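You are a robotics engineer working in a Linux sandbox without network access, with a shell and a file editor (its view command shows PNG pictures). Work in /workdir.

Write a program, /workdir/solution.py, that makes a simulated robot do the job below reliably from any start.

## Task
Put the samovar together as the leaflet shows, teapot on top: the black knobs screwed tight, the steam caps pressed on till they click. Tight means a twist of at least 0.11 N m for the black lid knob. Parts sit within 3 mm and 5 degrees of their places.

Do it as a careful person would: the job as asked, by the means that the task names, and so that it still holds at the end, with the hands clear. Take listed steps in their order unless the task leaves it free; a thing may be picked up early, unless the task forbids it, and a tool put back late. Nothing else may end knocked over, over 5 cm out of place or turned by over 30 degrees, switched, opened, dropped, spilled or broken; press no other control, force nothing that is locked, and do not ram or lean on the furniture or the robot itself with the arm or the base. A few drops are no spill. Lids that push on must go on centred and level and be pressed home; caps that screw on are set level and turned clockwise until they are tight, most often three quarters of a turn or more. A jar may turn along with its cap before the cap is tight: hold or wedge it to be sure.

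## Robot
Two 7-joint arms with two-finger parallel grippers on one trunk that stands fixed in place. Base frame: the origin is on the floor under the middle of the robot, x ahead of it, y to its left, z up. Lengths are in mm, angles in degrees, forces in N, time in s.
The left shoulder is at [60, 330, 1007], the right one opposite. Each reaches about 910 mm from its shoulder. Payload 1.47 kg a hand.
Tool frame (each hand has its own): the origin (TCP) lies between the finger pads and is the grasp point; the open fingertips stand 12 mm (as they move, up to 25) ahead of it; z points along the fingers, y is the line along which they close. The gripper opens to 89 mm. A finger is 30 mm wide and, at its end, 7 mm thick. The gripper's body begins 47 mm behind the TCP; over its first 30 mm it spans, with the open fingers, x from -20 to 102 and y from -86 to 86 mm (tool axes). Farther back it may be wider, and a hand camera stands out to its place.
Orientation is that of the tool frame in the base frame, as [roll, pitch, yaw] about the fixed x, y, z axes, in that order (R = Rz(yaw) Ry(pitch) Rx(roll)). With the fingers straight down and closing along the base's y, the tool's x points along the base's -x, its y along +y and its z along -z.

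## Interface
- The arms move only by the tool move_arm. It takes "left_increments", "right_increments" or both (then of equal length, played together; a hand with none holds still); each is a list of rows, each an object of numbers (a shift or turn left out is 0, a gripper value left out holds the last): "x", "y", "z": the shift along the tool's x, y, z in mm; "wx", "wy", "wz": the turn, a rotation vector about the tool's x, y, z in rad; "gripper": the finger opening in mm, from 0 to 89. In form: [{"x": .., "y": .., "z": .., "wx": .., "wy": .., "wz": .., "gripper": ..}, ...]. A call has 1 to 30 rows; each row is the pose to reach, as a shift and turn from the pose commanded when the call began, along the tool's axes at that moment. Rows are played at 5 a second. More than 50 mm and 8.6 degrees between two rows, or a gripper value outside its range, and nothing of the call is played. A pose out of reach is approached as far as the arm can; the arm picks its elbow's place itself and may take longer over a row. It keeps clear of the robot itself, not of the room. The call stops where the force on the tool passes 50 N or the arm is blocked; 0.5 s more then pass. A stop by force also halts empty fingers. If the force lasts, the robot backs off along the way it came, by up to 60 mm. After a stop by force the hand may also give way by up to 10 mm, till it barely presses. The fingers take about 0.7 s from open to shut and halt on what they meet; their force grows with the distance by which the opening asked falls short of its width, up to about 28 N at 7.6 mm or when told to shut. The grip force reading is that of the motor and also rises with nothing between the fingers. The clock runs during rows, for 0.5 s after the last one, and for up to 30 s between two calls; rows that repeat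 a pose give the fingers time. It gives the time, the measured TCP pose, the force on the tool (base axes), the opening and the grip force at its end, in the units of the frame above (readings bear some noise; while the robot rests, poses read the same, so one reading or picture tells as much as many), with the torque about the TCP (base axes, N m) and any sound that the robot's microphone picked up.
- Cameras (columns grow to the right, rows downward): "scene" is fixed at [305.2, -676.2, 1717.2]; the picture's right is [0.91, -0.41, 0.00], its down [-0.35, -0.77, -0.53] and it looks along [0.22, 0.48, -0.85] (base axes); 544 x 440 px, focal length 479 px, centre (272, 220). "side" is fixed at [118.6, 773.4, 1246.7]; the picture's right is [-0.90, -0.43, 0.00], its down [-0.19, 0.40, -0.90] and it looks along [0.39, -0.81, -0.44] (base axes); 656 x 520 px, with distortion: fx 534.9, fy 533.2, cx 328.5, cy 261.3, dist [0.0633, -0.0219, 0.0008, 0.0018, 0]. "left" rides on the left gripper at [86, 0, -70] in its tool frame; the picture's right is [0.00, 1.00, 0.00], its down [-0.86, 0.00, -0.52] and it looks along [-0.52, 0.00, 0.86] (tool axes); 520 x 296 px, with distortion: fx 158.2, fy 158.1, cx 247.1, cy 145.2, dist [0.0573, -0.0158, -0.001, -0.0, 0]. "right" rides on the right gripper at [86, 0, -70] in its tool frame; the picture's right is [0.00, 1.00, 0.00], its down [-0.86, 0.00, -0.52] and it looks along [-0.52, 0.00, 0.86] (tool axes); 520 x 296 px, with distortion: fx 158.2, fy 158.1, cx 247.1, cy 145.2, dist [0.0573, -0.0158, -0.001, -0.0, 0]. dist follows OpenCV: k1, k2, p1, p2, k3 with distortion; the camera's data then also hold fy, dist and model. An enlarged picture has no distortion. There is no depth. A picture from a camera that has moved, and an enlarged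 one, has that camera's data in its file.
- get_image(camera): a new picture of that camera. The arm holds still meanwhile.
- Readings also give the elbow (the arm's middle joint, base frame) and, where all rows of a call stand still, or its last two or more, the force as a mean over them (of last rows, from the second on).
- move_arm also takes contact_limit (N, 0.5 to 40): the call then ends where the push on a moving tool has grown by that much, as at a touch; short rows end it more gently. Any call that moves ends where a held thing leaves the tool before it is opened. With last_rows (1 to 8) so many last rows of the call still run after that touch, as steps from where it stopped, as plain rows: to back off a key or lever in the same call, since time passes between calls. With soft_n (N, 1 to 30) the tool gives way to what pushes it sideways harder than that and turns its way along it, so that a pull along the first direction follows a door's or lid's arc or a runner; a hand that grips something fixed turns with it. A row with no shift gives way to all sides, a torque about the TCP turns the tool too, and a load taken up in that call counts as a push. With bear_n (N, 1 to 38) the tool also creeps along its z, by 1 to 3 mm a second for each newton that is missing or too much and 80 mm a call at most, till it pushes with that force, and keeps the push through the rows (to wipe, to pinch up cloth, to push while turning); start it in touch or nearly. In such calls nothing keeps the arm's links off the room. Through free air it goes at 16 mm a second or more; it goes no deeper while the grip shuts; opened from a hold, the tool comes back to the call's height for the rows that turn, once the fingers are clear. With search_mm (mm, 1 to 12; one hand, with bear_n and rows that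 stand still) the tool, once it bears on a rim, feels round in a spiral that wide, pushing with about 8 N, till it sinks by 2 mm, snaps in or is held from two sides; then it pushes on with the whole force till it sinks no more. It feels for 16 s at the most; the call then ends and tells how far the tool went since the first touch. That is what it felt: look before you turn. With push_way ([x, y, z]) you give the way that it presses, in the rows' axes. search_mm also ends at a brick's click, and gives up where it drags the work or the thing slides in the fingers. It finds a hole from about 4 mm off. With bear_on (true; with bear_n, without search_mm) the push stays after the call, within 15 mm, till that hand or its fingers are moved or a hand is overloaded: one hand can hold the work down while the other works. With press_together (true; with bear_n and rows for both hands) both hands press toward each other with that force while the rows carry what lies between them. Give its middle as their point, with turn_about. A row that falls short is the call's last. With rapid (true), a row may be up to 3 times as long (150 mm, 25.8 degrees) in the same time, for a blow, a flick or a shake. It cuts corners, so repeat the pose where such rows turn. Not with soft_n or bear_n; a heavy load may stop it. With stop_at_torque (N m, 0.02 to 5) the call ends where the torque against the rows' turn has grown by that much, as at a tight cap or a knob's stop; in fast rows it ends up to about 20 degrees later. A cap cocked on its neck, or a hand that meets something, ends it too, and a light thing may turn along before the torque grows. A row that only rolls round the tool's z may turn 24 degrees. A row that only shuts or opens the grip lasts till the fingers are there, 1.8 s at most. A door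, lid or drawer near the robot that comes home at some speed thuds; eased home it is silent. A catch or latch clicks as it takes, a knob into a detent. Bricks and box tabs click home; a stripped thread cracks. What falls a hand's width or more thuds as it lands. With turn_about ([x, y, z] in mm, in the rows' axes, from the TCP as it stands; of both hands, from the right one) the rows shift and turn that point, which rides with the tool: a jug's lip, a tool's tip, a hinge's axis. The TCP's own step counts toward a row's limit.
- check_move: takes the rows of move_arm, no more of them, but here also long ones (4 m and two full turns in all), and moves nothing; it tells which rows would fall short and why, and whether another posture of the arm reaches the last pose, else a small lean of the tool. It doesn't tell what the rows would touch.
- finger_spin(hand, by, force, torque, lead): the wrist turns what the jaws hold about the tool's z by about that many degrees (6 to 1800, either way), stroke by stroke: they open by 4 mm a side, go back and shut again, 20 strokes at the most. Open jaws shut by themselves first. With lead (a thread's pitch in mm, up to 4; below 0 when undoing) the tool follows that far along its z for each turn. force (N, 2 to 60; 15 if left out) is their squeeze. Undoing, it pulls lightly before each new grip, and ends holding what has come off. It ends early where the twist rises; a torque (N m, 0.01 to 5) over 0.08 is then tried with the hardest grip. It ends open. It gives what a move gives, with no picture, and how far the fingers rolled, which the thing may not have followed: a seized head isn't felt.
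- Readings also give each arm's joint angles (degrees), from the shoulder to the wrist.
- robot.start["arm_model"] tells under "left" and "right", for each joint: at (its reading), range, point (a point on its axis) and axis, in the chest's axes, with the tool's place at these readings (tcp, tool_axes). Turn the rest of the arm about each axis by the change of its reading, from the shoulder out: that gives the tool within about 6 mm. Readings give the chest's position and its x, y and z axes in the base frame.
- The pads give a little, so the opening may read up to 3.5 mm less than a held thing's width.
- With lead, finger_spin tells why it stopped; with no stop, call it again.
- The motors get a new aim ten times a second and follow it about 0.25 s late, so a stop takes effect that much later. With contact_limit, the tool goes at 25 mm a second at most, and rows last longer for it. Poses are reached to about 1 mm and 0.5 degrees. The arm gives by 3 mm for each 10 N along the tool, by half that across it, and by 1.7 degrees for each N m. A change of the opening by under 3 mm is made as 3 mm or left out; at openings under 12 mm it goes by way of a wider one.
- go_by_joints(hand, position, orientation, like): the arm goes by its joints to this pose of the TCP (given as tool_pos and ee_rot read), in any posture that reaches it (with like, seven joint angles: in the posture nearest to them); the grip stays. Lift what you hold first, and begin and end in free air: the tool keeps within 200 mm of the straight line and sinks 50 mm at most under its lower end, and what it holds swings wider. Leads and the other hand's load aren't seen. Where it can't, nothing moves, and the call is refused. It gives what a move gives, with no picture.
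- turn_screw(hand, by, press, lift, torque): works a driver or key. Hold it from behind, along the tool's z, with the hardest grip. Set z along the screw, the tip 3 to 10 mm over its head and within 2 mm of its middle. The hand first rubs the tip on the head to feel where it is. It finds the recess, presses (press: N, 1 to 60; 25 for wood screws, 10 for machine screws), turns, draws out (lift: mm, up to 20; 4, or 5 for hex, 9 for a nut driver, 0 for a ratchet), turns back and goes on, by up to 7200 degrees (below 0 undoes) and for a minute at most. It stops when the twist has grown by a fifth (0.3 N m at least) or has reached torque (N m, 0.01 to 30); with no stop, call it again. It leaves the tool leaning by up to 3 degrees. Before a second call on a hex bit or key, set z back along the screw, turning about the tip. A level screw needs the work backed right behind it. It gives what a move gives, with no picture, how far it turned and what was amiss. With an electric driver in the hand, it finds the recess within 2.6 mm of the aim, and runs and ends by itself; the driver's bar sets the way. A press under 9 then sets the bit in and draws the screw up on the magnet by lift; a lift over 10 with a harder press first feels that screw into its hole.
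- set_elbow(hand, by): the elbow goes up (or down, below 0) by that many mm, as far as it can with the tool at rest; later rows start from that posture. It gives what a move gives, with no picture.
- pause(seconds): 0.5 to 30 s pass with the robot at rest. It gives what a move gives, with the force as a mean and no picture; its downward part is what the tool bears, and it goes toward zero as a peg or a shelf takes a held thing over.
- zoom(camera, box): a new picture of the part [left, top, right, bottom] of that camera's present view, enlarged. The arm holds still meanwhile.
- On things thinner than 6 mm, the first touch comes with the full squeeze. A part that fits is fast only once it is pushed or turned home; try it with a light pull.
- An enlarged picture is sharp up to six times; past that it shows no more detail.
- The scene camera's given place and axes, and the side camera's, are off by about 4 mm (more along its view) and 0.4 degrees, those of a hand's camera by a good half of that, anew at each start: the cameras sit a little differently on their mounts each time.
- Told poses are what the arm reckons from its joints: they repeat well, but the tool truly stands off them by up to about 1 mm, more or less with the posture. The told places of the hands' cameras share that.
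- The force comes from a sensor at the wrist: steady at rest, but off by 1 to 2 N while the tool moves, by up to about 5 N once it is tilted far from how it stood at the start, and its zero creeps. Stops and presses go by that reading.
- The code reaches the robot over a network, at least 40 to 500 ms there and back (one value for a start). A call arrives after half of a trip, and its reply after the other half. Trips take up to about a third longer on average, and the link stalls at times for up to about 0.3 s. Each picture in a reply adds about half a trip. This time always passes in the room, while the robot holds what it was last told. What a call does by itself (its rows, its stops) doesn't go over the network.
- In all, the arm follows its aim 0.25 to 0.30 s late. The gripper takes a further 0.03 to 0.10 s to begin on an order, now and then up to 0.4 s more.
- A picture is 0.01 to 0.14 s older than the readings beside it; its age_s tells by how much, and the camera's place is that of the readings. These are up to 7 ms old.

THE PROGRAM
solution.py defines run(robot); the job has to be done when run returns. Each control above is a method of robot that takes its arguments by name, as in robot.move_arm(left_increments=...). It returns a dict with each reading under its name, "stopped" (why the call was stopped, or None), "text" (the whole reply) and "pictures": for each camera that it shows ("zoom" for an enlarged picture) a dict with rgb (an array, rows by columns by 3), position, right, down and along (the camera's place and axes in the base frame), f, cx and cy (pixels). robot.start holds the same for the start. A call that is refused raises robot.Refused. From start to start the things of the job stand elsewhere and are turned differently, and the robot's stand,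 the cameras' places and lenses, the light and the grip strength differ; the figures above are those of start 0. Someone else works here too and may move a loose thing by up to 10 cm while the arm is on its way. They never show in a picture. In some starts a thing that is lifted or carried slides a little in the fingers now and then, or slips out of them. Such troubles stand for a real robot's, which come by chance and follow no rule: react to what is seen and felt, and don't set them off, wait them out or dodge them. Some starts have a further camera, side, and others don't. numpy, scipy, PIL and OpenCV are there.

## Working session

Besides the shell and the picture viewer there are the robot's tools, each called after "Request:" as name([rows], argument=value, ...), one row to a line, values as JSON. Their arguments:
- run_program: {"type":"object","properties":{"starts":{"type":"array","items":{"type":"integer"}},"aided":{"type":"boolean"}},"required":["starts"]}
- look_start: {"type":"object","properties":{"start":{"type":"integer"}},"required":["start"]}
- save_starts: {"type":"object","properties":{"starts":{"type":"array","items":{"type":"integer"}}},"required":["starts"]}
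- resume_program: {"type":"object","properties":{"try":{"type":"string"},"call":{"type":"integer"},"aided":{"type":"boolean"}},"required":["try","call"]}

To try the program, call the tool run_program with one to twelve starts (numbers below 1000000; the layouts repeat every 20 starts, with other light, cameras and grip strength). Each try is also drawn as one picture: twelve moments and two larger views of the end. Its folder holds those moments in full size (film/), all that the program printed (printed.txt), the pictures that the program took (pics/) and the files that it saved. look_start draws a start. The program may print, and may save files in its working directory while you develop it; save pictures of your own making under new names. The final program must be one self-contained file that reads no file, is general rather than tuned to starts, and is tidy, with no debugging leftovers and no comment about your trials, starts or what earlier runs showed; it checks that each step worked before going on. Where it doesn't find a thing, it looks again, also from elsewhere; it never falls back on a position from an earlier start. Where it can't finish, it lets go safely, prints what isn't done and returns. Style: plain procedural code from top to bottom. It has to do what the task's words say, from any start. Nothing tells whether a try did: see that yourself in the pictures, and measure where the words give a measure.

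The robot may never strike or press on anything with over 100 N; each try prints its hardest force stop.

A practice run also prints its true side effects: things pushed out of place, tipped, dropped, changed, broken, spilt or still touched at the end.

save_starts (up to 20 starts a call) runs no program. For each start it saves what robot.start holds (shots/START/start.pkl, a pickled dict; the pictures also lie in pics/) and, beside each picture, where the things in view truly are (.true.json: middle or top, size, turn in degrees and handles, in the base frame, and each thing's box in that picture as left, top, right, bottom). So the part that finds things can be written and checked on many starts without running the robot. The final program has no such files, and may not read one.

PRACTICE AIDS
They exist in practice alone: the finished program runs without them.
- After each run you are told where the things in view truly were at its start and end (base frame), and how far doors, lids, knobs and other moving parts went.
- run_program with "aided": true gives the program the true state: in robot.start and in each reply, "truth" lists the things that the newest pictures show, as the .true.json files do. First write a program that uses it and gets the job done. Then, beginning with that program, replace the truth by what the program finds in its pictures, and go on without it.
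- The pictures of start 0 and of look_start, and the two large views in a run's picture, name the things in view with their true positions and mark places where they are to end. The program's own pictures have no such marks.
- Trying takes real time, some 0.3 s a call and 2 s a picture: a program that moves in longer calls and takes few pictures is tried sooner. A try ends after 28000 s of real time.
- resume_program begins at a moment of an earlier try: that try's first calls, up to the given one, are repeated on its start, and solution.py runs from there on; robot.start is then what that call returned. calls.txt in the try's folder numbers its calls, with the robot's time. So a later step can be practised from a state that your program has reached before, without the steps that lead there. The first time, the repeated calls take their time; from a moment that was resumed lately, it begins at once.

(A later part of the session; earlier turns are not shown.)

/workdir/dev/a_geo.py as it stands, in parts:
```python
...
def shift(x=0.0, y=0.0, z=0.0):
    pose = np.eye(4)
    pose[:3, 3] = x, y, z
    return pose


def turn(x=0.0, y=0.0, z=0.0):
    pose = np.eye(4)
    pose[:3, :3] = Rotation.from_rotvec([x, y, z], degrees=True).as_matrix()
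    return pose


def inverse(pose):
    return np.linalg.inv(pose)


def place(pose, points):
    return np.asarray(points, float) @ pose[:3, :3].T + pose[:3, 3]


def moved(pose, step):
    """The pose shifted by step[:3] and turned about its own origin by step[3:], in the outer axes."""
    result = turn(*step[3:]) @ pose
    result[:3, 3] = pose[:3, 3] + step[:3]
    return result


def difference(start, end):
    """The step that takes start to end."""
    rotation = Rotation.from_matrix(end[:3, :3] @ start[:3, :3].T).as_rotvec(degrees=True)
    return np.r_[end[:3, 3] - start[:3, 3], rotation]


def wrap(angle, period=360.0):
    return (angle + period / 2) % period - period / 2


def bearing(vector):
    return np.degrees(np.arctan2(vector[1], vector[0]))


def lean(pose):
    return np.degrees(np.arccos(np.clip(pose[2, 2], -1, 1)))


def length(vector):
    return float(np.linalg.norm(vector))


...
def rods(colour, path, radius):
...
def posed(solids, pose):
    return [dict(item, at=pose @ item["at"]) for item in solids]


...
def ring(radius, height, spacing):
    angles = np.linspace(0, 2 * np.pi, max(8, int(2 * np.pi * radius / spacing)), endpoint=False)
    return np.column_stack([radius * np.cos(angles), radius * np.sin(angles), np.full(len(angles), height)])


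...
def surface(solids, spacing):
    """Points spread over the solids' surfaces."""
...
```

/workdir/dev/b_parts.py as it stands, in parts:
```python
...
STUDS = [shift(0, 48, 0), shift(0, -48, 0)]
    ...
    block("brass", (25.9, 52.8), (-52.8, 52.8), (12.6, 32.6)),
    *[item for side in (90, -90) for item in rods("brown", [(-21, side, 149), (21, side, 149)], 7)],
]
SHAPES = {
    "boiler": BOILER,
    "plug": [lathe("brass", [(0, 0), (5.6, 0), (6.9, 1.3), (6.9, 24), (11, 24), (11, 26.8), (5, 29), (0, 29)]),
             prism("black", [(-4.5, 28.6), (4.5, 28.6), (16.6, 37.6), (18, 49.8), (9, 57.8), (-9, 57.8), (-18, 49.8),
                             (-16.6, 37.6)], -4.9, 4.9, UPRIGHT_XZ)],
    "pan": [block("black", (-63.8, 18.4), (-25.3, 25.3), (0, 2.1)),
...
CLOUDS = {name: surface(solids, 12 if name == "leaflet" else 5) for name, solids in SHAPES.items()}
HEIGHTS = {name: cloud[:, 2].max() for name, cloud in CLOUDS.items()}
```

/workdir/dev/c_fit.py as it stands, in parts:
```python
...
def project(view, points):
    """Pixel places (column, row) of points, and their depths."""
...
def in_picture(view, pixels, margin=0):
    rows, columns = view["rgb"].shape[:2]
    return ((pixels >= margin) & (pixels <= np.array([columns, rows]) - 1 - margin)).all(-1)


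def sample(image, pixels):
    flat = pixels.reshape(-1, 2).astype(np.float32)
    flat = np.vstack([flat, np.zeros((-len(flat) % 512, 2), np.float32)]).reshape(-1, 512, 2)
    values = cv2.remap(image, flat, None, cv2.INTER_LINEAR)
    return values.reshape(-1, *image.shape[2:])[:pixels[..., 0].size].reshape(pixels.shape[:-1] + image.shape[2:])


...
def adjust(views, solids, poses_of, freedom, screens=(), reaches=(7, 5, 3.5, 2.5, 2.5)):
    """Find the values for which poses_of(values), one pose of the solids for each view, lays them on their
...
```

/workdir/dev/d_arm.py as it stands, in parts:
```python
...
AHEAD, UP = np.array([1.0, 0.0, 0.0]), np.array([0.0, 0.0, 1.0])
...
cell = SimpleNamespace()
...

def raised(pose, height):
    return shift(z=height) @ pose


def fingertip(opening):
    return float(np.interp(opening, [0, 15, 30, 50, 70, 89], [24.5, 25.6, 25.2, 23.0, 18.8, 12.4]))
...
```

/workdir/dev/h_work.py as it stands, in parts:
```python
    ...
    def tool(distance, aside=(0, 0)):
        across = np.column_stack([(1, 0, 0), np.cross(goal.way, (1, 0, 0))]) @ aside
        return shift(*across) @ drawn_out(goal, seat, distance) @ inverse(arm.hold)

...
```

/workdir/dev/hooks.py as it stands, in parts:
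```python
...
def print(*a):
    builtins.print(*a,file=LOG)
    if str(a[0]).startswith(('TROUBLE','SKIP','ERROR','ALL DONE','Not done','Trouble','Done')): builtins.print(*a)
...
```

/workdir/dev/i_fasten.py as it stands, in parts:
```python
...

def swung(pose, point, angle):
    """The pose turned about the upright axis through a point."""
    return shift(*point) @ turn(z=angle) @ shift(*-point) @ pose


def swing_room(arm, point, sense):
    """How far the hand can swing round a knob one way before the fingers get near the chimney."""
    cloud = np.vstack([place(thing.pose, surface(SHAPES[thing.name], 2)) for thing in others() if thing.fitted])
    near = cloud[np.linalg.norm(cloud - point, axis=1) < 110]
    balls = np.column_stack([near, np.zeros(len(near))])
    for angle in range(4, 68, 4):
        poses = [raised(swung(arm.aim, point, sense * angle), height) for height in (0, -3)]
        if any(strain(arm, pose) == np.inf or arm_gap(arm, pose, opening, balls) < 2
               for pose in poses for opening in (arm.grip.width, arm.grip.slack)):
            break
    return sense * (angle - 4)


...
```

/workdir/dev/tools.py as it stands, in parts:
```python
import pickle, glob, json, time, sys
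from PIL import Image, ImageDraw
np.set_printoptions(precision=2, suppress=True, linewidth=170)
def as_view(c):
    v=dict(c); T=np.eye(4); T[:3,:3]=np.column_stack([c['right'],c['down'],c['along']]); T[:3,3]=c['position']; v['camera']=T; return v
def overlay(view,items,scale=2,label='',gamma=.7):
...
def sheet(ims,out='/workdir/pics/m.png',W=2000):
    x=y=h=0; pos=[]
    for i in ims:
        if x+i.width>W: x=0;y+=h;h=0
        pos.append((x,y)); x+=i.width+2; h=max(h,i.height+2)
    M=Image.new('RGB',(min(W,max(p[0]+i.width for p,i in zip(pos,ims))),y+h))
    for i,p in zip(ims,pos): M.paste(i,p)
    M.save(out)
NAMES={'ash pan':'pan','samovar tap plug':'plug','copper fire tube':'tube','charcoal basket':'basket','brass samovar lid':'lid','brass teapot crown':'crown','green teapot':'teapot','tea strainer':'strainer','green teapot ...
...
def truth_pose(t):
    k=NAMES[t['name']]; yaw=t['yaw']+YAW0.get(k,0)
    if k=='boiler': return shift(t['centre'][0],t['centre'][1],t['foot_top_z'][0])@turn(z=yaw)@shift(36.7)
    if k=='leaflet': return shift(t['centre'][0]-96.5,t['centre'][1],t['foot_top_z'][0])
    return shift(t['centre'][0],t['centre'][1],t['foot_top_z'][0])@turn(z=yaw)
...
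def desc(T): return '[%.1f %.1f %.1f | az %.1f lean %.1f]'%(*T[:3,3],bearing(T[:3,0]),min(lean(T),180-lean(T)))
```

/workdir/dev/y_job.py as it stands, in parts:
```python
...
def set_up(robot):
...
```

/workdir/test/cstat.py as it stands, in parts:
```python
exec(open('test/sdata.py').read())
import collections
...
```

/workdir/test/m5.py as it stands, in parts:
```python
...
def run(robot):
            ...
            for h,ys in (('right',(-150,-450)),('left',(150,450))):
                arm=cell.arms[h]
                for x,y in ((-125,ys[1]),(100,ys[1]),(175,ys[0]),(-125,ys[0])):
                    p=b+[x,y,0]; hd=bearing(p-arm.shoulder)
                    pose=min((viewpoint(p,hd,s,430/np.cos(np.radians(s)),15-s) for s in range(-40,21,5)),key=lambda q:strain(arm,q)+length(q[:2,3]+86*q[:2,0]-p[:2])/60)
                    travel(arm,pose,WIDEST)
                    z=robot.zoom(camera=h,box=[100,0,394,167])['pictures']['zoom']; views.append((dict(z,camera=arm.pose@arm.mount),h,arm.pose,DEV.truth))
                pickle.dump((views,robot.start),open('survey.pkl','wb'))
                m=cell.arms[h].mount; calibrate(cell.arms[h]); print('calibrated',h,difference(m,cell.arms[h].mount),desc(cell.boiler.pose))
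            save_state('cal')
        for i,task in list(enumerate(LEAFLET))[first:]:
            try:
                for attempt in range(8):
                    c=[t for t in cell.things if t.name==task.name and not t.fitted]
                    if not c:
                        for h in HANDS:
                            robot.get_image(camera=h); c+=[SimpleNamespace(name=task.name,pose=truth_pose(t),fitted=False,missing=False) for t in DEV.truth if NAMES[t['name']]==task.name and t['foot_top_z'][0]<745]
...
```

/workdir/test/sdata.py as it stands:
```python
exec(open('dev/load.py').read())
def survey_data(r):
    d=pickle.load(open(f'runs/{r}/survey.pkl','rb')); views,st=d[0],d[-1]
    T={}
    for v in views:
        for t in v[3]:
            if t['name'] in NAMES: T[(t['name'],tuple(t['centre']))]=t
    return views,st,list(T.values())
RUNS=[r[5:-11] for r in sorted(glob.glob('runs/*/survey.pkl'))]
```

View /workdir/pics/m.png

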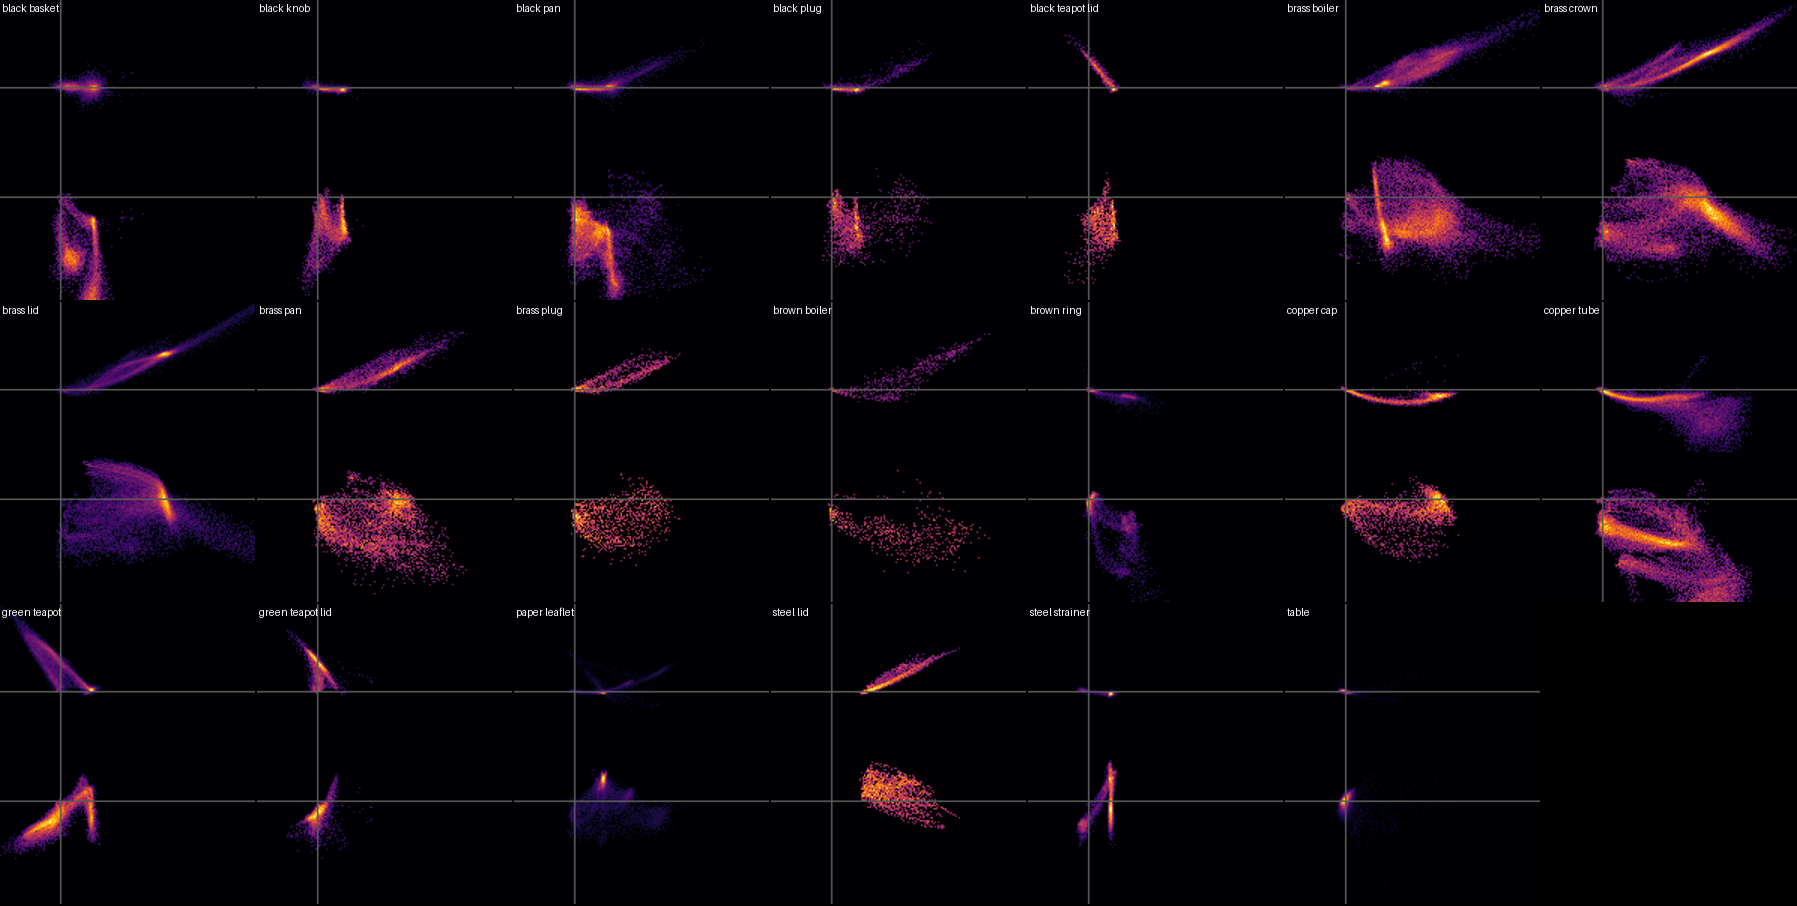

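```bash
cd /workdir; cat > dev/e_find.py <<'E'


# ---------------------------------------------------------------- finding things by their colours

# How much a pixel speaks for a material. The pixel is: hidden, table, shade, dark, light, yellow, red, brown, green.
EVIDENCE = {
    "brass": (0, -1, -0.2, -0.1, 0.0, 1.0, -0.2, -0.2, -0.3),
    "copper": (0, -1, 0.1, 0.0, -0.3, -0.5, 1.0, 0.4, -1.0),
    "brown": (0, -1, 0.0, 0.1, -0.2, -1.0, 0.2, 1.0, -1.0),
    "black": (0, -1, 0.5, 1.0, 0.2, -0.5, -1.0, -0.4, -0.5),
    "steel": (0, -0.5, 0.1, 0.3, 1.0, -0.5, -1.0, -0.5, -0.7),
    "green": (0, -1, 0.0, 0.0, 0.2, -0.7, -1.0, -1.0, 1.0),
    "paper": (0, -1, -0.5, 0.5, 1.0, 0.3, 0.3, 0.3, 0.3),
}
WEIGHTS = np.array(list(EVIDENCE.values()), np.float32)
SIZES = {name: float(np.prod(np.ptp(cloud, axis=0)) ** (1 / 3)) for name, cloud in CLOUDS.items()}


def skin(solids, spacing):
    """Points all over the solids, each with the number of its material."""
    points = [surface([item], spacing) for item in solids]
    return np.vstack(points), np.repeat([list(EVIDENCE).index(item["colour"]) for item in solids],
                                        [len(each) for each in points])


SKINS = {name: skin(solids, SIZES[name] / 16) for name, solids in SHAPES.items()}


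def tints(view):
    """Each pixel's brightness, redness and greenness, on a scale of ratios."""
    logs = np.log(cv2.GaussianBlur(view["rgb"].astype(np.float32), (0, 0), 0.8) + 6)
    return logs @ np.array([[1 / 3, 1, -0.5], [1 / 3, 0, 1], [1 / 3, -1, -0.5]], np.float32)


def table_grid(low, high, spacing):
    return np.stack(np.meshgrid(*np.arange(low[0], high[0], spacing)[None], *np.arange(low[1], high[1], spacing)[None],
                                [cell.table]), -1)[:, :, 0]


def table_tint(views):
    """The tint of the blue table top in a camera's pictures."""
    grid, seen = table_grid((200, -600), (850, 600), 8).reshape(-1, 3), []
    for view in views:
        pixels, depth = project(view, grid)
        seen.append(sample(tints(view), pixels[in_picture(view, pixels) & (depth > 50)]))
    seen = np.vstack(seen)
    seen = seen[seen[:, 0] > np.percentile(seen[:, 0], 20)]
    bluest = np.median(seen[seen[:, 1] < np.percentile(seen[:, 1], 40)], axis=0)
    return np.median(seen[(abs(seen - bluest) < (0.4, 0.12, 0.05)).all(1)], axis=0)


def pixel_kinds(view):
    if "kinds" not in view:
        bright, red, green = np.moveaxis(tints(view) - view["tint"], -1, 0)
        plain = (abs(red) < 0.17) & (abs(green) < 0.055)
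        tests = [plain & (bright > -0.45), plain, (green > 0.055) & (red < 0.3),
                 (red > 0.45) & (green > 0.045) | (red > 0.3) & (green > 0.09), (red > 0.75) & (green <= 0.045),
                 (red > 0.25) & (green < -0.04), bright < -0.35]
        view["kinds"] = np.select(tests, [1, 2, 8, 5, 6, 7, 3], 4).astype(np.uint8)
    return view["kinds"]


def measure_table(views):
    """Note how far the table top reaches."""
    grid = table_grid((0, -1000), (1200, 1000), 5)
    blue = np.zeros(grid.shape[:2], bool)
    for view in views:
        pixels, depth = project(view, grid)
        blue |= in_picture(view, pixels) & (depth > 50) & (sample(np.float32(pixel_kinds(view) == 1), pixels) > 0.9)
    patches = ndimage.label(ndimage.binary_opening(blue, iterations=3))[0]
    top = grid[patches == np.bincount(patches.ravel())[1:].argmax() + 1]
    cell.top = np.percentile(top[:, :2], [0.2, 99.8], axis=0)


def over_table(point, margin=0.0):
    return bool(((point[:2] > cell.top[0] + margin) & (point[:2] < cell.top[1] - margin)).all())


def rays(view, pixels, height):
    """Where the rays through pixels meet a level."""
    local = np.concatenate([(pixels + 0.5 - (view["cx"], view["cy"])) / view["f"], np.ones_like(pixels[..., :1])], -1)
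    ways, eye = local @ view["camera"][:3, :3].T, view["camera"][:3, 3]
    return eye + ways * (height - eye[2]) / np.minimum(ways[..., 2:], -1e-3)


def unexplained(view, known):
    """The kinds of the pixels that show the table, or something on it that is not among the known things."""
    rows, columns = view["rgb"].shape[:2]
    spots = rays(view, np.stack(np.meshgrid(np.arange(columns), np.arange(rows)), -1), cell.table)[..., :2]
    covered = np.uint8(((spots < cell.top[0] + 4) | (spots > cell.top[1] - 4)).any(-1))
    for item in view["hand"] + [item for thing in known for item in posed(SHAPES[thing.name], thing.pose)]:
        pixels, depth = project(view, surface([item], 15))
        if (depth > 15).any():
            hull = cv2.convexHull(np.int32(pixels[depth > 15].clip(-5000, 5000)))
            cv2.fillConvexPoly(covered, hull, 1)
            cv2.polylines(covered, [hull], True, 1, 6)
    return pixel_kinds(view) * (1 - covered)


def agreement(scenes, name, pose, shifts):
    """For each shift of a thing, how much its pixels speak for it, and how many of them tell anything."""
    points, materials = place(pose, SKINS[name][0]), SKINS[name][1]
    total, count = np.zeros(len(shifts)), np.zeros(len(shifts))
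    for view, kinds in scenes:
        pixels, depth = project(view, points)
        if not in_picture(view, pixels).any() or depth.min() < 20:
            continue
        order = np.argsort(depth)
        cells = np.floor(pixels[order] * depth.mean() / view["f"] * 10 / SIZES[name]) @ (1, 4096)
        _, first, members = np.unique(cells, return_index=True, return_counts=True)
        front = order[first[members > 1]]
        spots = project(view, points[front] + shifts[:, None])[0]
        index = np.round(spots).astype(int).clip(0, np.array(kinds.shape[::-1]) - 1)
        seen = kinds[index[..., 1], index[..., 0]] * in_picture(view, spots)
        total += WEIGHTS[materials[front], seen].sum(1)
        count += (seen > 0).sum(1)
    return total, count


def likely_spots(scenes, name, height):
    """Places at a height over which a thing's colours show, the clearest first."""
    weights, found = WEIGHTS[np.unique(SKINS[name][1])].max(0).clip(-0.3), []
    for view, kinds in scenes:
        width = int(0.7 * SIZES[name] * view["f"] / (view["camera"][2, 3] - cell.table)) | 1
        image = cv2.blur(cv2.blur(weights[kinds], (width, width)), (width // 2 | 1, width // 2 | 1))
        peaks = np.argwhere((image == ndimage.maximum_filter(image, 2 * width)) & (image > 0.12))
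        found += [(image[row, column], rays(view, np.array([column, row]), height)) for row, column in peaks]
    spots = []
    for _, spot in sorted(found, key=lambda item: -item[0]):
        if over_table(spot) and all(length(spot - other) > 0.4 * SIZES[name] for other in spots):
            spots.append(spot)
    return spots[:7]


def resting(name, pose):
    """The pose raised or lowered until the thing touches the table."""
    return raised(pose, cell.table - place(pose, CLOUDS[name])[:, 2].min())


def rests(name):
    """The ways in which a thing can lie on a table, upright first."""
    cloud = CLOUDS[name] - CLOUDS[name].mean(0)
    azimuths = range(0, 360, 15) if SYMMETRY[name] < ROUND else [0]
    poses = [[turn(y=tilt) @ turn(z=azimuth) for azimuth in azimuths] for tilt in range(0, 181, 2)]
    heights = np.array([[-(cloud @ pose[2, :3]).min() for pose in row] for row in poses])
    found = [np.eye(4)]
    for row, column in np.argwhere(heights <= ndimage.minimum_filter(heights, (9, 5), mode=("nearest", "wrap"))):
        if all(poses[row][column][2] @ (other @ turn(z=360 / SYMMETRY[name] * half))[2] < 0.97
               for other in found for half in (0, 1)):
            found.append(poses[row][column])
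    return found


def shift_grid(reach, count):
    steps = np.linspace(-reach, reach, count)
    return np.stack(np.meshgrid(steps, steps, [0.0]), -1).reshape(-1, 3)


def best_placing(scenes, name, poses, reach):
    """Of the poses, each shifted about by up to reach, the one that the colours speak for most."""
    shifts = shift_grid(reach, 9)
    scores = np.array([agreement(scenes, name, pose, shifts)[0] for pose in poses])
    which, where = np.unravel_index(scores.argmax(), scores.shape)
    return scores.max(), shift(*shifts[where]) @ poses[which]


def stud_turn(views, pose):
    """The lid's pose turned so that its studs lie where steel shows on the brass."""
    angles = np.arange(0, 360, 2)
    spots = np.array([place(pose @ turn(z=angle) @ STUDS[0], [(0, 0, 17), (0, 0, 20)]) for angle in angles])
    paler = np.zeros(len(angles))
    for view in views:
        pixels = project(view, spots)[0]
        red = np.where(in_picture(view, pixels, 2).all(1), sample(tints(view)[..., 1], pixels).mean(1), np.nan)
        paler += np.nan_to_num(np.minimum(np.roll(red, 5), np.roll(red, -5)) - red).clip(0, 0.6)
    return pose @ turn(z=angles[paler.reshape(2, -1).sum(0).argmax()])


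def lay_on_edges(views, name, pose, slack, known):
    """Fit a thing that rests on the table to its edges in some views. Gives its pose and the share of edges found."""
    middle = place(pose, CLOUDS[name].mean(0))
    views = [view for view in views if in_picture(view, project(view, place(pose, CLOUDS[name]))[0]).mean() > 0.3]
    cover = [item for thing in known for item in posed(SHAPES[thing.name], thing.pose)]
    upright = lean(pose) < 5
    freedom = (slack, slack, 0 if upright and SYMMETRY[name] == ROUND else 6, 0 if upright else 3)
    level = np.cross(UP, pose[:3, 2]) / max(length(pose[:2, 2]), 1e-6)

    def varied(values):
        return resting(name, shift(*middle + (*values[:2], 0)) @ turn(z=values[2]) @ turn(*level * values[3])
                       @ shift(*-middle) @ pose)

    values, share = adjust(views, SHAPES[name], lambda values: [varied(values)] * len(views), freedom, cover)
    return varied(values), share


def find(name, views, known, fallen=False):
    """A thing's pose on the table, among what the known things leave unexplained in the views; or None."""
    scenes = [(view, unexplained(view, known)) for view in views]
    size, centre = SIZES[name], CLOUDS[name].mean(0)
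    turns = []
    for rest in rests(name) if fallen else [np.eye(4)]:
        period = 360 if lean(rest) % 180 > 1 else 0 if SYMMETRY[name] == ROUND or name == "lid" else 360 // SYMMETRY[name]
        turns += [turn(z=angle) @ rest @ shift(*-centre) for angle in range(0, period or 1, 15)]
    options = []
    for spot in likely_spots(scenes, name, cell.table + min(HEIGHTS[name], size) / 2):
        near = [(view, kinds) for view, kinds in scenes if in_picture(view, project(view, spot)[0], -size / 2)]
        score, pose = best_placing(near, name, [resting(name, shift(*spot) @ each) for each in turns], 0.6 * size)
        poses = [swung(pose, place(pose, centre), angle) for angle in (0, -4, 4, -8, 8)]
        options.append(best_placing(near, name, poses, 0.12 * size))
    best, best_merit = None, 0.0
    for score, pose in sorted(options, key=lambda option: -option[0])[:3]:
        pose, share = lay_on_edges(views, name, pose, size / 8, known)
        total, count = agreement(scenes, name, pose, np.zeros((1, 3)))
        colour = total[0] / (count[0] + 15)
        if DEBUG: print('     cand',name,'%.0f col %.2f share %.2f n %d'%(score,colour,share,count[0]),desc(pose))
        if colour > 0.2 and share > 0.3 and colour + share > best_merit:
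            best, best_merit = pose, colour + share
    return stud_turn(views, best) if name == "lid" and best is not None else best
E
git mv 2>/dev/null; mv dev/e_look.py dev/f_look.py; mv dev/f_plan.py dev/g_plan.py
python - <<'E'
p='dev/b_parts.py'; s=open(p).read()
s+='''
# A thing looks the same after 1 / symmetry of a turn.
ROUND = 24
SYMMETRY = dict.fromkeys(SHAPES, ROUND) | {"boiler": 1, "pan": 1, "teapot": 1, "leaflet": 1, "plug": 2, "lid": 2}
'''
open(p,'w').write(s)
p='dev/i_fasten.py'; s=open(p).read()
a=s.index('def swung'); b=s.index('def swing_room'); sw=s[a:b]; s=s[:a]+s[b:]; open(p,'w').write(s)
p='dev/d_arm.py'; s=open(p).read()
r='''def raised(pose, height):
    return shift(z=height) @ pose


'''
s=s.replace(r,''); open(p,'w').write(s)
p='dev/a_geo.py'; s=open(p).read()
s=s.replace('def difference(',r+sw+'def difference('); open(p,'w').write(s)
E
cat > test/find.py <<'E'
exec(open('test/sdata.py').read())
DEBUG=int(os.environ.get('D',0))
ORDER="leaflet boiler lid teapot tube crown pan basket strainer teapot_lid ring plug knob knob cap cap".split()
for r in RUNS:
    if sys.argv[1:] and not any(a in r for a in sys.argv[1:]): continue
    vs,st,T=survey_data(r); set_up(SimpleNamespace(start=st)); views=[]; t0=time.time()
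    log=[l for l in open(f'runs/{r}/log.txt') if l.startswith('calibrated')] if os.path.exists(f'runs/{r}/log.txt') else []
    M={l.split()[1]:moved(np.eye(4),np.array(l[l.index('[')+1:l.index(']')].split(),float)) for l in log}
    first=[]
    for h,arm in cell.arms.items():
        mine=[dict(v[0],hand=[]) for v in vs if v[1]==h]
        f=dict(arm.lens,camera=arm.pose@arm.mount); f['tint']=table_tint([f]); first.append(f)
        tint=table_tint(mine)
        for v in mine: v['tint']=tint; v['h']=h
        views+=mine
    measure_table(first); t1=cell.top.copy(); measure_table(views)
    b=[truth_pose(t) for t in T if 'boiler' in t['name']][0]
    out=[]; known=[]
    for name in ORDER:
        name=name.replace('_',' ')
        if name=='lid':
            for v in views:
                if v['h'] in M:
                    m=cell.arms[v['h']].mount; tool=v['camera']@inverse(m); v['camera']=tool@moved(m,difference(np.eye(4),M[v['h']]))
        p=find(name,views,known)
        if p is None: out.append(name+':NONE'); continue
        known.append(SimpleNamespace(name=name,pose=p))
        c=[truth_pose(t) for t in T if NAMES[t['name']]==name]
        if name=='leaflet': t=[t for t in T if 'leaflet' in t['name']][0]; c=[shift(*t['centre'][:2],740)@turn(z=t['yaw']+90)@shift(-96.5)]
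        if not c: out.append('ring(%d,%d)'%tuple(p[:2,3]-b[:2,3])); continue
        q=min(c,key=lambda q:length(q[:3,3]-p[:3,3])); e=length(q[:3,3]-p[:3,3]); a=wrap(bearing(p[:3,0])-bearing(q[:3,0]),360/SYMMETRY[name])
        out.append(name[:3]+'%.0f'%e+('/%.0f'%a if SYMMETRY[name]<ROUND else ''))
    print(r[4:],(t1-b[:2,3]).round().ravel(),(cell.top-b[:2,3]).round().ravel(),' '.join(out),'%.0fs'%(time.time()-t0),flush=True)
    if DEBUG: sheet([overlay(v,[(SHAPES[t.name],t.pose) for t in known],1.25) for v in views])
E
sed -i 's/^import pickle, glob/import os, pickle, glob/; s/^def as_view/DEBUG=0\ndef as_view/' dev/tools.py; OMP_NUM_THREADS=1 D=1 python test/find.py 018_start21 | cut -c1-200
```

```text
     cand leaflet 158 col 0.72 share 0.30 n 212 [833.0 -417.1 740.0 | az 176.6 lean 0.0]
     cand leaflet 148 col 0.72 share 0.50 n 226 [839.6 -386.5 740.0 | az -179.9 lean 0.0]
     cand leaflet 148 col 0.72 share 0.48 n 227 [839.5 -376.6 740.0 | az -179.9 lean 0.0]
     cand boiler 100 col 0.53 share 0.36 n 198 [541.1 -48.7 730.5 | az 6.5 lean 0.0]
     cand boiler 85 col 0.39 share 0.42 n 208 [544.9 -57.9 730.5 | az 85.5 lean 0.0]
     cand boiler -39 col -0.22 share 0.12 n 202 [466.8 60.1 730.5 | az -94.6 lean 0.0]
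     cand lid 621 col 0.89 share 0.62 n 676 [467.1 156.9 740.0 | az -8.0 lean 0.0]
     cand lid 620 col 0.88 share 0.62 n 677 [467.1 156.9 740.0 | az -6.2 lean 0.0]
     cand lid 615 col 0.89 share 0.58 n 676 [467.1 157.0 740.0 | az -4.3 lean 0.0]
     cand teapot 158 col 0.72 share 0.71 n 200 [467.5 -313.3 740.0 | az 78.1 lean 0.0]
     cand teapot 6 col 0.02 share 0.16 n 74 [289.0 -329.1 740.0 | az -171.6 lean 0.0]
     cand tube 141 col 0.56 share 0.69 n 236 [708.1 125.4 740.0 | az 0.0 lean 0.0]
     cand tube 140 col 0.56 share 0.69 n 236 [708.0 125.4 740.0 | az 0.0 lean 0.0]
     cand tube 64 col 0.33 share 0.36 n 225 [712.6 114.8 740.0 | az 4.0 lean 0.0]
     cand crown 211 col 0.89 share 0.85 n 226 [647.7 387.1 740.0 | az 0.0 lean 0.0]
     cand crown 194 col 0.88 share 0.86 n 225 [647.7 387.0 740.0 | az -4.0 lean 0.0]
     cand crown 186 col 0.89 share 0.88 n 225 [647.7 387.1 740.0 | az 4.0 lean 0.0]
     cand pan 410 col 0.71 share 0.82 n 555 [585.3 -435.8 740.0 | az 106.5 lean 0.0]
     cand pan 400 col 0.71 share 0.82 n 555 [585.3 -435.8 740.0 | az 106.5 lean 0.0]
     cand pan 30 col 0.20 share 0.47 n 110 [535.5 -92.7 740.0 | az 178.4 lean 0.0]
     cand basket 150 col 0.48 share 0.89 n 242 [452.7 340.8 740.0 | az 0.0 lean 0.0]
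     cand basket 148 col 0.48 share 0.89 n 242 [452.7 340.8 740.0 | az 0.0 lean 0.0]
     cand basket 10 col 0.09 share 0.23 n 43 [548.7 -109.4 740.0 | az 0.0 lean 0.0]
     cand strainer 179 col 0.63 share 0.73 n 261 [361.0 -501.6 740.0 | az 8.0 lean 0.0]
     cand strainer 46 col 0.48 share 0.20 n 72 [819.4 -178.8 740.0 | az -8.0 lean 0.0]
     cand strainer 38 col 0.69 share 0.15 n 34 [854.0 -461.6 740.0 | az 0.0 lean 0.0]
     cand teapot lid 218 col 0.80 share 0.81 n 241 [327.2 -327.2 740.0 | az -8.0 lean 0.0]
     cand teapot lid 0 col -0.07 share 0.28 n 82 [640.2 369.0 740.0 | az 0.0 lean 0.0]
     cand teapot lid 0 col 0.00 share 0.00 n 0 [575.6 -54.8 740.0 | az 0.0 lean 0.0]
     cand ring 264 col 0.55 share 0.61 n 434 [350.7 -199.5 740.0 | az 0.0 lean 0.0]
     cand ring -70 col -0.47 share 0.38 n 152 [587.2 -95.6 740.0 | az 0.0 lean 0.0]
     cand ring -253 col -0.66 share 0.15 n 386 [334.0 220.5 740.0 | az 4.0 lean 0.0]
     cand plug 78 col 0.46 share 0.73 n 134 [666.5 -87.3 740.0 | az 81.1 lean 0.0]
     cand plug 33 col 0.24 share 0.14 n 70 [559.6 -111.8 740.0 | az 74.7 lean 0.0]
     cand plug 33 col 0.25 share 0.21 n 73 [570.6 -112.3 740.0 | az 82.7 lean 0.0]
     cand knob 196 col 0.46 share 0.82 n 375 [398.2 -200.5 740.0 | az -4.0 lean 0.0]
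     cand knob 135 col 0.32 share 0.83 n 376 [368.8 25.1 740.0 | az 4.0 lean 0.0]
     cand knob 45 col 0.39 share 0.20 n 94 [684.5 366.8 740.0 | az 4.0 lean 0.0]
     cand knob 135 col 0.32 share 0.83 n 376 [368.8 25.1 740.0 | az 4.0 lean 0.0]
     cand knob 45 col 0.39 share 0.20 n 94 [684.5 366.8 740.0 | az 4.0 lean 0.0]
     cand knob 38 col 0.30 share 0.15 n 108 [634.1 355.5 740.0 | az 0.0 lean 0.0]
     cand cap 213 col 0.73 share 0.64 n 260 [342.9 210.7 740.0 | az 4.0 lean 0.0]
     cand cap 212 col 0.71 share 0.73 n 262 [379.4 292.1 740.0 | az 4.0 lean 0.0]
     cand cap 15 col 0.37 share 0.00 n 15 [836.6 -547.2 740.0 | az -8.0 lean 0.0]
     cand cap 213 col 0.73 share 0.64 n 260 [342.9 210.7 740.0 | az 4.0 lean 0.0]
     cand cap 15 col 0.37 share 0.00 n 15 [836.6 -547.2 740.0 | az -8.0 lean 0.0]
     cand cap -43 col -0.14 share 0.21 n 339 [575.4 -116.0 740.0 | az -4.0 lean 0.0]
start21 [-270. -600.  320.  600.] [-270. -600.  315.  600.] lea192/-180 boi15/7 lid1/-0 tea1/0 tub1 cro1 pan1/-0 bas1 str0 tea0 ring(-194,-139) plu1/-5 kno1 kno1 cap1 cap2 15s
```

View /workdir/pics/m.png

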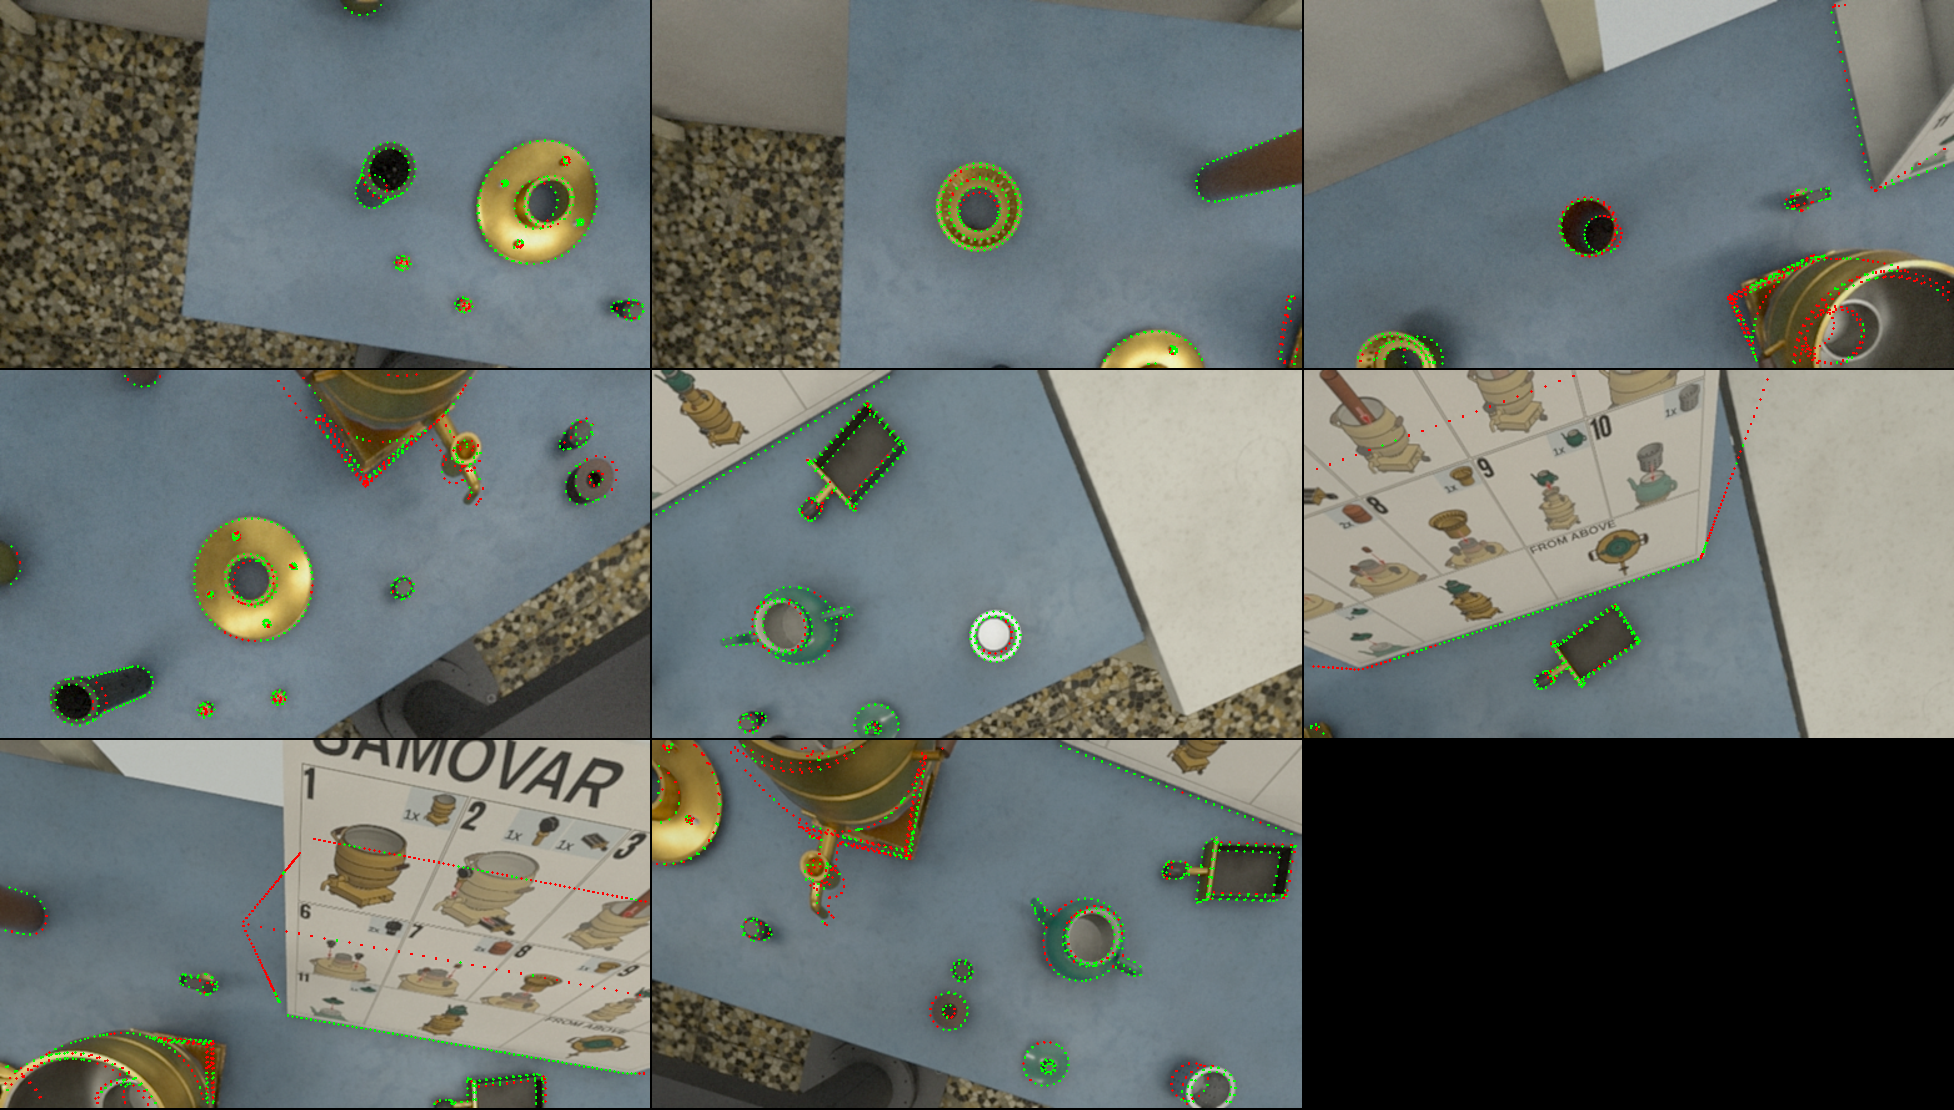

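```bash
cd /workdir; python - <<'E'
p='dev/b_parts.py'; s=open(p).read()
s=s.replace('''    *[item for side in (90, -90)''','''    *[item for x in (44, -44) for y in (44, -44) for item in rods("brass", [(x, y, 0), (x, y, 9.5)], 7)],
    *[item for side in (90, -90)''')
open(p,'w').write(s)
p='dev/e_find.py'; s=open(p).read()
a=s.index('def find(')
s=s[:a]+'''def guesses(scenes, name, fallen):
    """Poses of a thing that the colours speak for, the likeliest first; none is much like another."""
    size, centre, options = SIZES[name], CLOUDS[name].mean(0), []
    for spot in likely_spots(scenes, name, cell.table + min(HEIGHTS[name], size) / 2):
        near = [(view, kinds) for view, kinds in scenes if in_picture(view, project(view, spot)[0], -size / 2)]
        for rest in rests(name) if fallen else [np.eye(4)]:
            angles = range(0, 360 // SYMMETRY[name] if lean(rest) % 180 < 1 else 360, 15)
            for first in range(0, len(angles), 6):
                poses = [resting(name, shift(*spot) @ turn(z=angle) @ rest @ shift(*-centre))
                         for angle in angles[first:first + 6]]
                pose = best_placing(near, name, poses, 0.6 * size)[1]
                poses = [swung(pose, place(pose, centre), angle) for angle in (0, -4, 4, -8, 8)]
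                options.append(best_placing(near, name, poses, 0.12 * size))
    kept = []
    for _, pose in sorted(options, key=lambda option: -option[0]):
        axes = slice(2, 3) if SYMMETRY[name] == ROUND or name == "lid" else slice(0, 3)
        if all(length(pose[:3, 3] - other[:3, 3]) > size / 3 or abs(pose - other)[:3, axes].max() > 0.3
               for other in kept):
            kept.append(pose)
    return kept


def find(name, views, known, fallen=False):
    """A thing's pose on the table, among what the known things leave unexplained in the views; or None."""
    scenes = [(view, unexplained(view, known)) for view in views]
    best, best_merit = None, 0.0
    for pose in guesses(scenes, name, fallen)[:10 if fallen else 4]:
        pose, share = lay_on_edges(views, name, pose, SIZES[name] / 8, known)
        total, count = agreement(scenes, name, pose, np.zeros((1, 3)))
        colour = total[0] / (count[0] + 15)
        if DEBUG: print('     cand',name,'col %.2f share %.2f n %d'%(colour,share,count[0]),desc(pose))
        if colour > 0.15 and share > 0.35 and colour + share > best_merit:
            best, best_merit = pose, colour + share
    return stud_turn(views, best) if name == "lid" and best is not None else best
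'''
open(p,'w').write(s)
E
export OMP_NUM_THREADS=1; (D=1 python test/find.py 017 start21 start22 start23 start24 start25 > /tmp/f1.txt & D=1 python test/find.py start26 start27 start29 start3 > /tmp/f2.txt; wait); cat /tmp/f1.txt /tmp/f2.txt | grep -v cand | cut -c1-220; cat > test/cands.py <<'E'
import sys,re,collections
rows=collections.defaultdict(list); cur=[]; last=None
for l in sys.stdin:
    m=re.match(r'\s+cand (.*) col (\S+) share (\S+)',l)
    n=m.group(1) if m else None
    if n!=last and cur: rows[last].append(sorted(cur,key=lambda c:-c[0]-c[1])); cur=[]
    last=n
    if m: cur.append((float(m.group(2)),float(m.group(3))))
for n,r in rows.items():
    k=3 if n in('knob','cap') else 1
    print(n,'true: min col %.2f share %.2f'%(min(c[k-1][0] for c in r),min(c[k-1][1] for c in r)),'| margin',sorted(round(sum(c[k-1])-sum(c[k]),2) for c in r if len(c)>k)[:4],'| rival max',max([c[k] for c in r if len(c)>k] or [()],key=sum))
E
cat /tmp/f1.txt /tmp/f2.txt | python test/cands.py
```

```text
start1 [-265. -590.  315.  600.] [-270. -595.  315.  595.] leaflet:NONE boi2/1 lid2/-0 tea3/1 tub2 cro1 pan4/-2 bas2 strainer:NONE tea3 ring(-196,-142) plug:NONE kno3 kno4 cap2 cap1 43s
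start21 [-270. -600.  320.  600.] [-270. -600.  315.  600.] lea6/-1 boi1/0 lid1/-0 tea1/0 tub1 cro1 pan1/-0 bas1 str0 tea0 ring(-194,-139) plu1/1 kno1 kno1 cap1 cap2 17s
start22 [-270. -595.  320.  605.] [-270. -600.  320.  595.] leaflet:NONE boi4/1 lid:NONE tea1/1 tub4 cro2 pan2/0 bas1 strainer:NONE tea3 ring(-196,-138) plug:NONE kno3 kno6 cap1 cap4 85s
start23 [-270. -595.  315.  600.] [-270. -595.  320.  600.] lea10/0 boi1/-0 lid0/1 tea2/1 tub1 cro1 pan1/0 bas1 str2 tea1 ring(-195,-140) plu2/0 kno1 kno0 cap1 cap0 20s
start24 [-265. -600.  310.  590.] [-270. -595.  315.  595.] lea192/180 boi1/-1 lid0/0 tea1/-0 tub1 cro0 pan1/0 bas0 str1 tea0 ring(-194,-141) plu1/1 kno1 kno0 cap0 cap1 20s
start25 [-260. -600.  310.  595.] [-265. -600.  315.  595.] lea11/-0 boi0/0 lid1/0 tea0/-0 tub1 cro1 pan0/0 bas0 str0 tea1 ring(-195,-140) plu0/7 kno2 kno0 cap1 cap1 18s
start26 [-265. -600.  320.  600.] [-270. -595.  315.  595.] leaflet:NONE boi3/1 lid:NONE tea1/-1 tub0 cro1 pan1/-1 bas0 strainer:NONE tea2 ring(-193,-139) plug:NONE kno1 kno1 cap1 cap1 63s
start27 [-160. -600.  315.  600.] [-270. -600.  315.  595.] leaflet:NONE boi2/5 lid:NONE tea1/-1 tub1 cro1 pan1/-0 bas1 strainer:NONE tea1 ring(-193,-140) plug:NONE kno1 kno1 cap1 cap0 95s
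start29 [-270. -605.  315.  600.] [-270. -600.  320.  600.] lea10/0 boi3/0 lid1/-0 tea1/1 tub1 cro0 pan1/-0 bas1 str1 tea1 ring(-195,-139) plu0/2 kno1 kno1 cap1 cap0 18s
start30 [-265. -600.  320.  600.] [-270. -595.  320.  600.] lea11/0 boi1/0 lid0/0 tea1/0 tub1 cro0 pan1/0 bas0 str0 tea0 ring(-194,-140) plu0/-1 kno0 kno0 cap1 cap0 17s
start31 [-230. -595.  320.  610.] [-270. -600.  315.  595.] leaflet:NONE boi2/-0 lid:NONE tea1/1 tub1 cro1 pan0/1 bas0 strainer:NONE tea0 ring(-194,-140) plug:NONE kno0 knob:NONE cap1 cap1 66s
start33 [-270. -600.  310.  595.] [-265. -595.  315.  595.] leaflet:NONE boi1/-2 lid:NONE tea1/-1 tub1 cro1 pan1/-0 bas1 strainer:NONE tea1 ring(-193,-138) plug:NONE kno1 kno1 cap2 cap0 80s
leaflet true: min col 0.66 share 0.24 | margin [0.13, 0.16, 0.19, 0.27] | rival max (0.78, 0.41)
boiler true: min col 0.47 share 0.51 | margin [0.07, 0.08, 0.17, 0.17] | rival max (0.55, 0.58)
lid true: min col 0.16 share 0.18 | margin [0.0, 0.01, 0.01, 0.01] | rival max (0.24, 0.32)
teapot true: min col 0.67 share 0.60 | margin [0.03, 0.05, 0.06, 0.06] | rival max (0.74, 0.73)
tube true: min col 0.46 share 0.58 | margin [0.59, 0.74, 0.95, 0.98] | rival max (0.49, 0.22)
crown true: min col 0.74 share 0.72 | margin [0.37, 0.41, 0.54, 0.62] | rival max (0.85, 0.38)
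pan true: min col 0.64 share 0.58 | margin [0.55, 0.66, 0.69, 0.7] | rival max (0.65, 0.23)
basket true: min col 0.48 share 0.69 | margin [0.84, 0.89, 0.9, 0.9] | rival max (0.0, 0.66)
strainer true: min col 0.47 share 0.12 | margin [0.0, 0.01, 0.03, 0.03] | rival max (0.85, 0.25)
teapot lid true: min col 0.68 share 0.57 | margin [0.73, 1.05, 1.09, 1.12] | rival max (0.23, 0.39)
ring true: min col 0.53 share 0.61 | margin [0.98, 1.08, 1.11, 1.17] | rival max (0.26, 0.0)
plug true: min col 0.07 share 0.21 | margin [0.02, 0.04, 0.04, 0.06] | rival max (0.48, 0.85)
knob true: min col 0.26 share 0.34 | margin [0.03, 0.25, 0.3, 0.59] | rival max (0.58, 0.23)
cap true: min col 0.64 share 0.58 | margin [0.58, 0.64, 0.75, 0.87] | rival max (0.51, 0.42)
```

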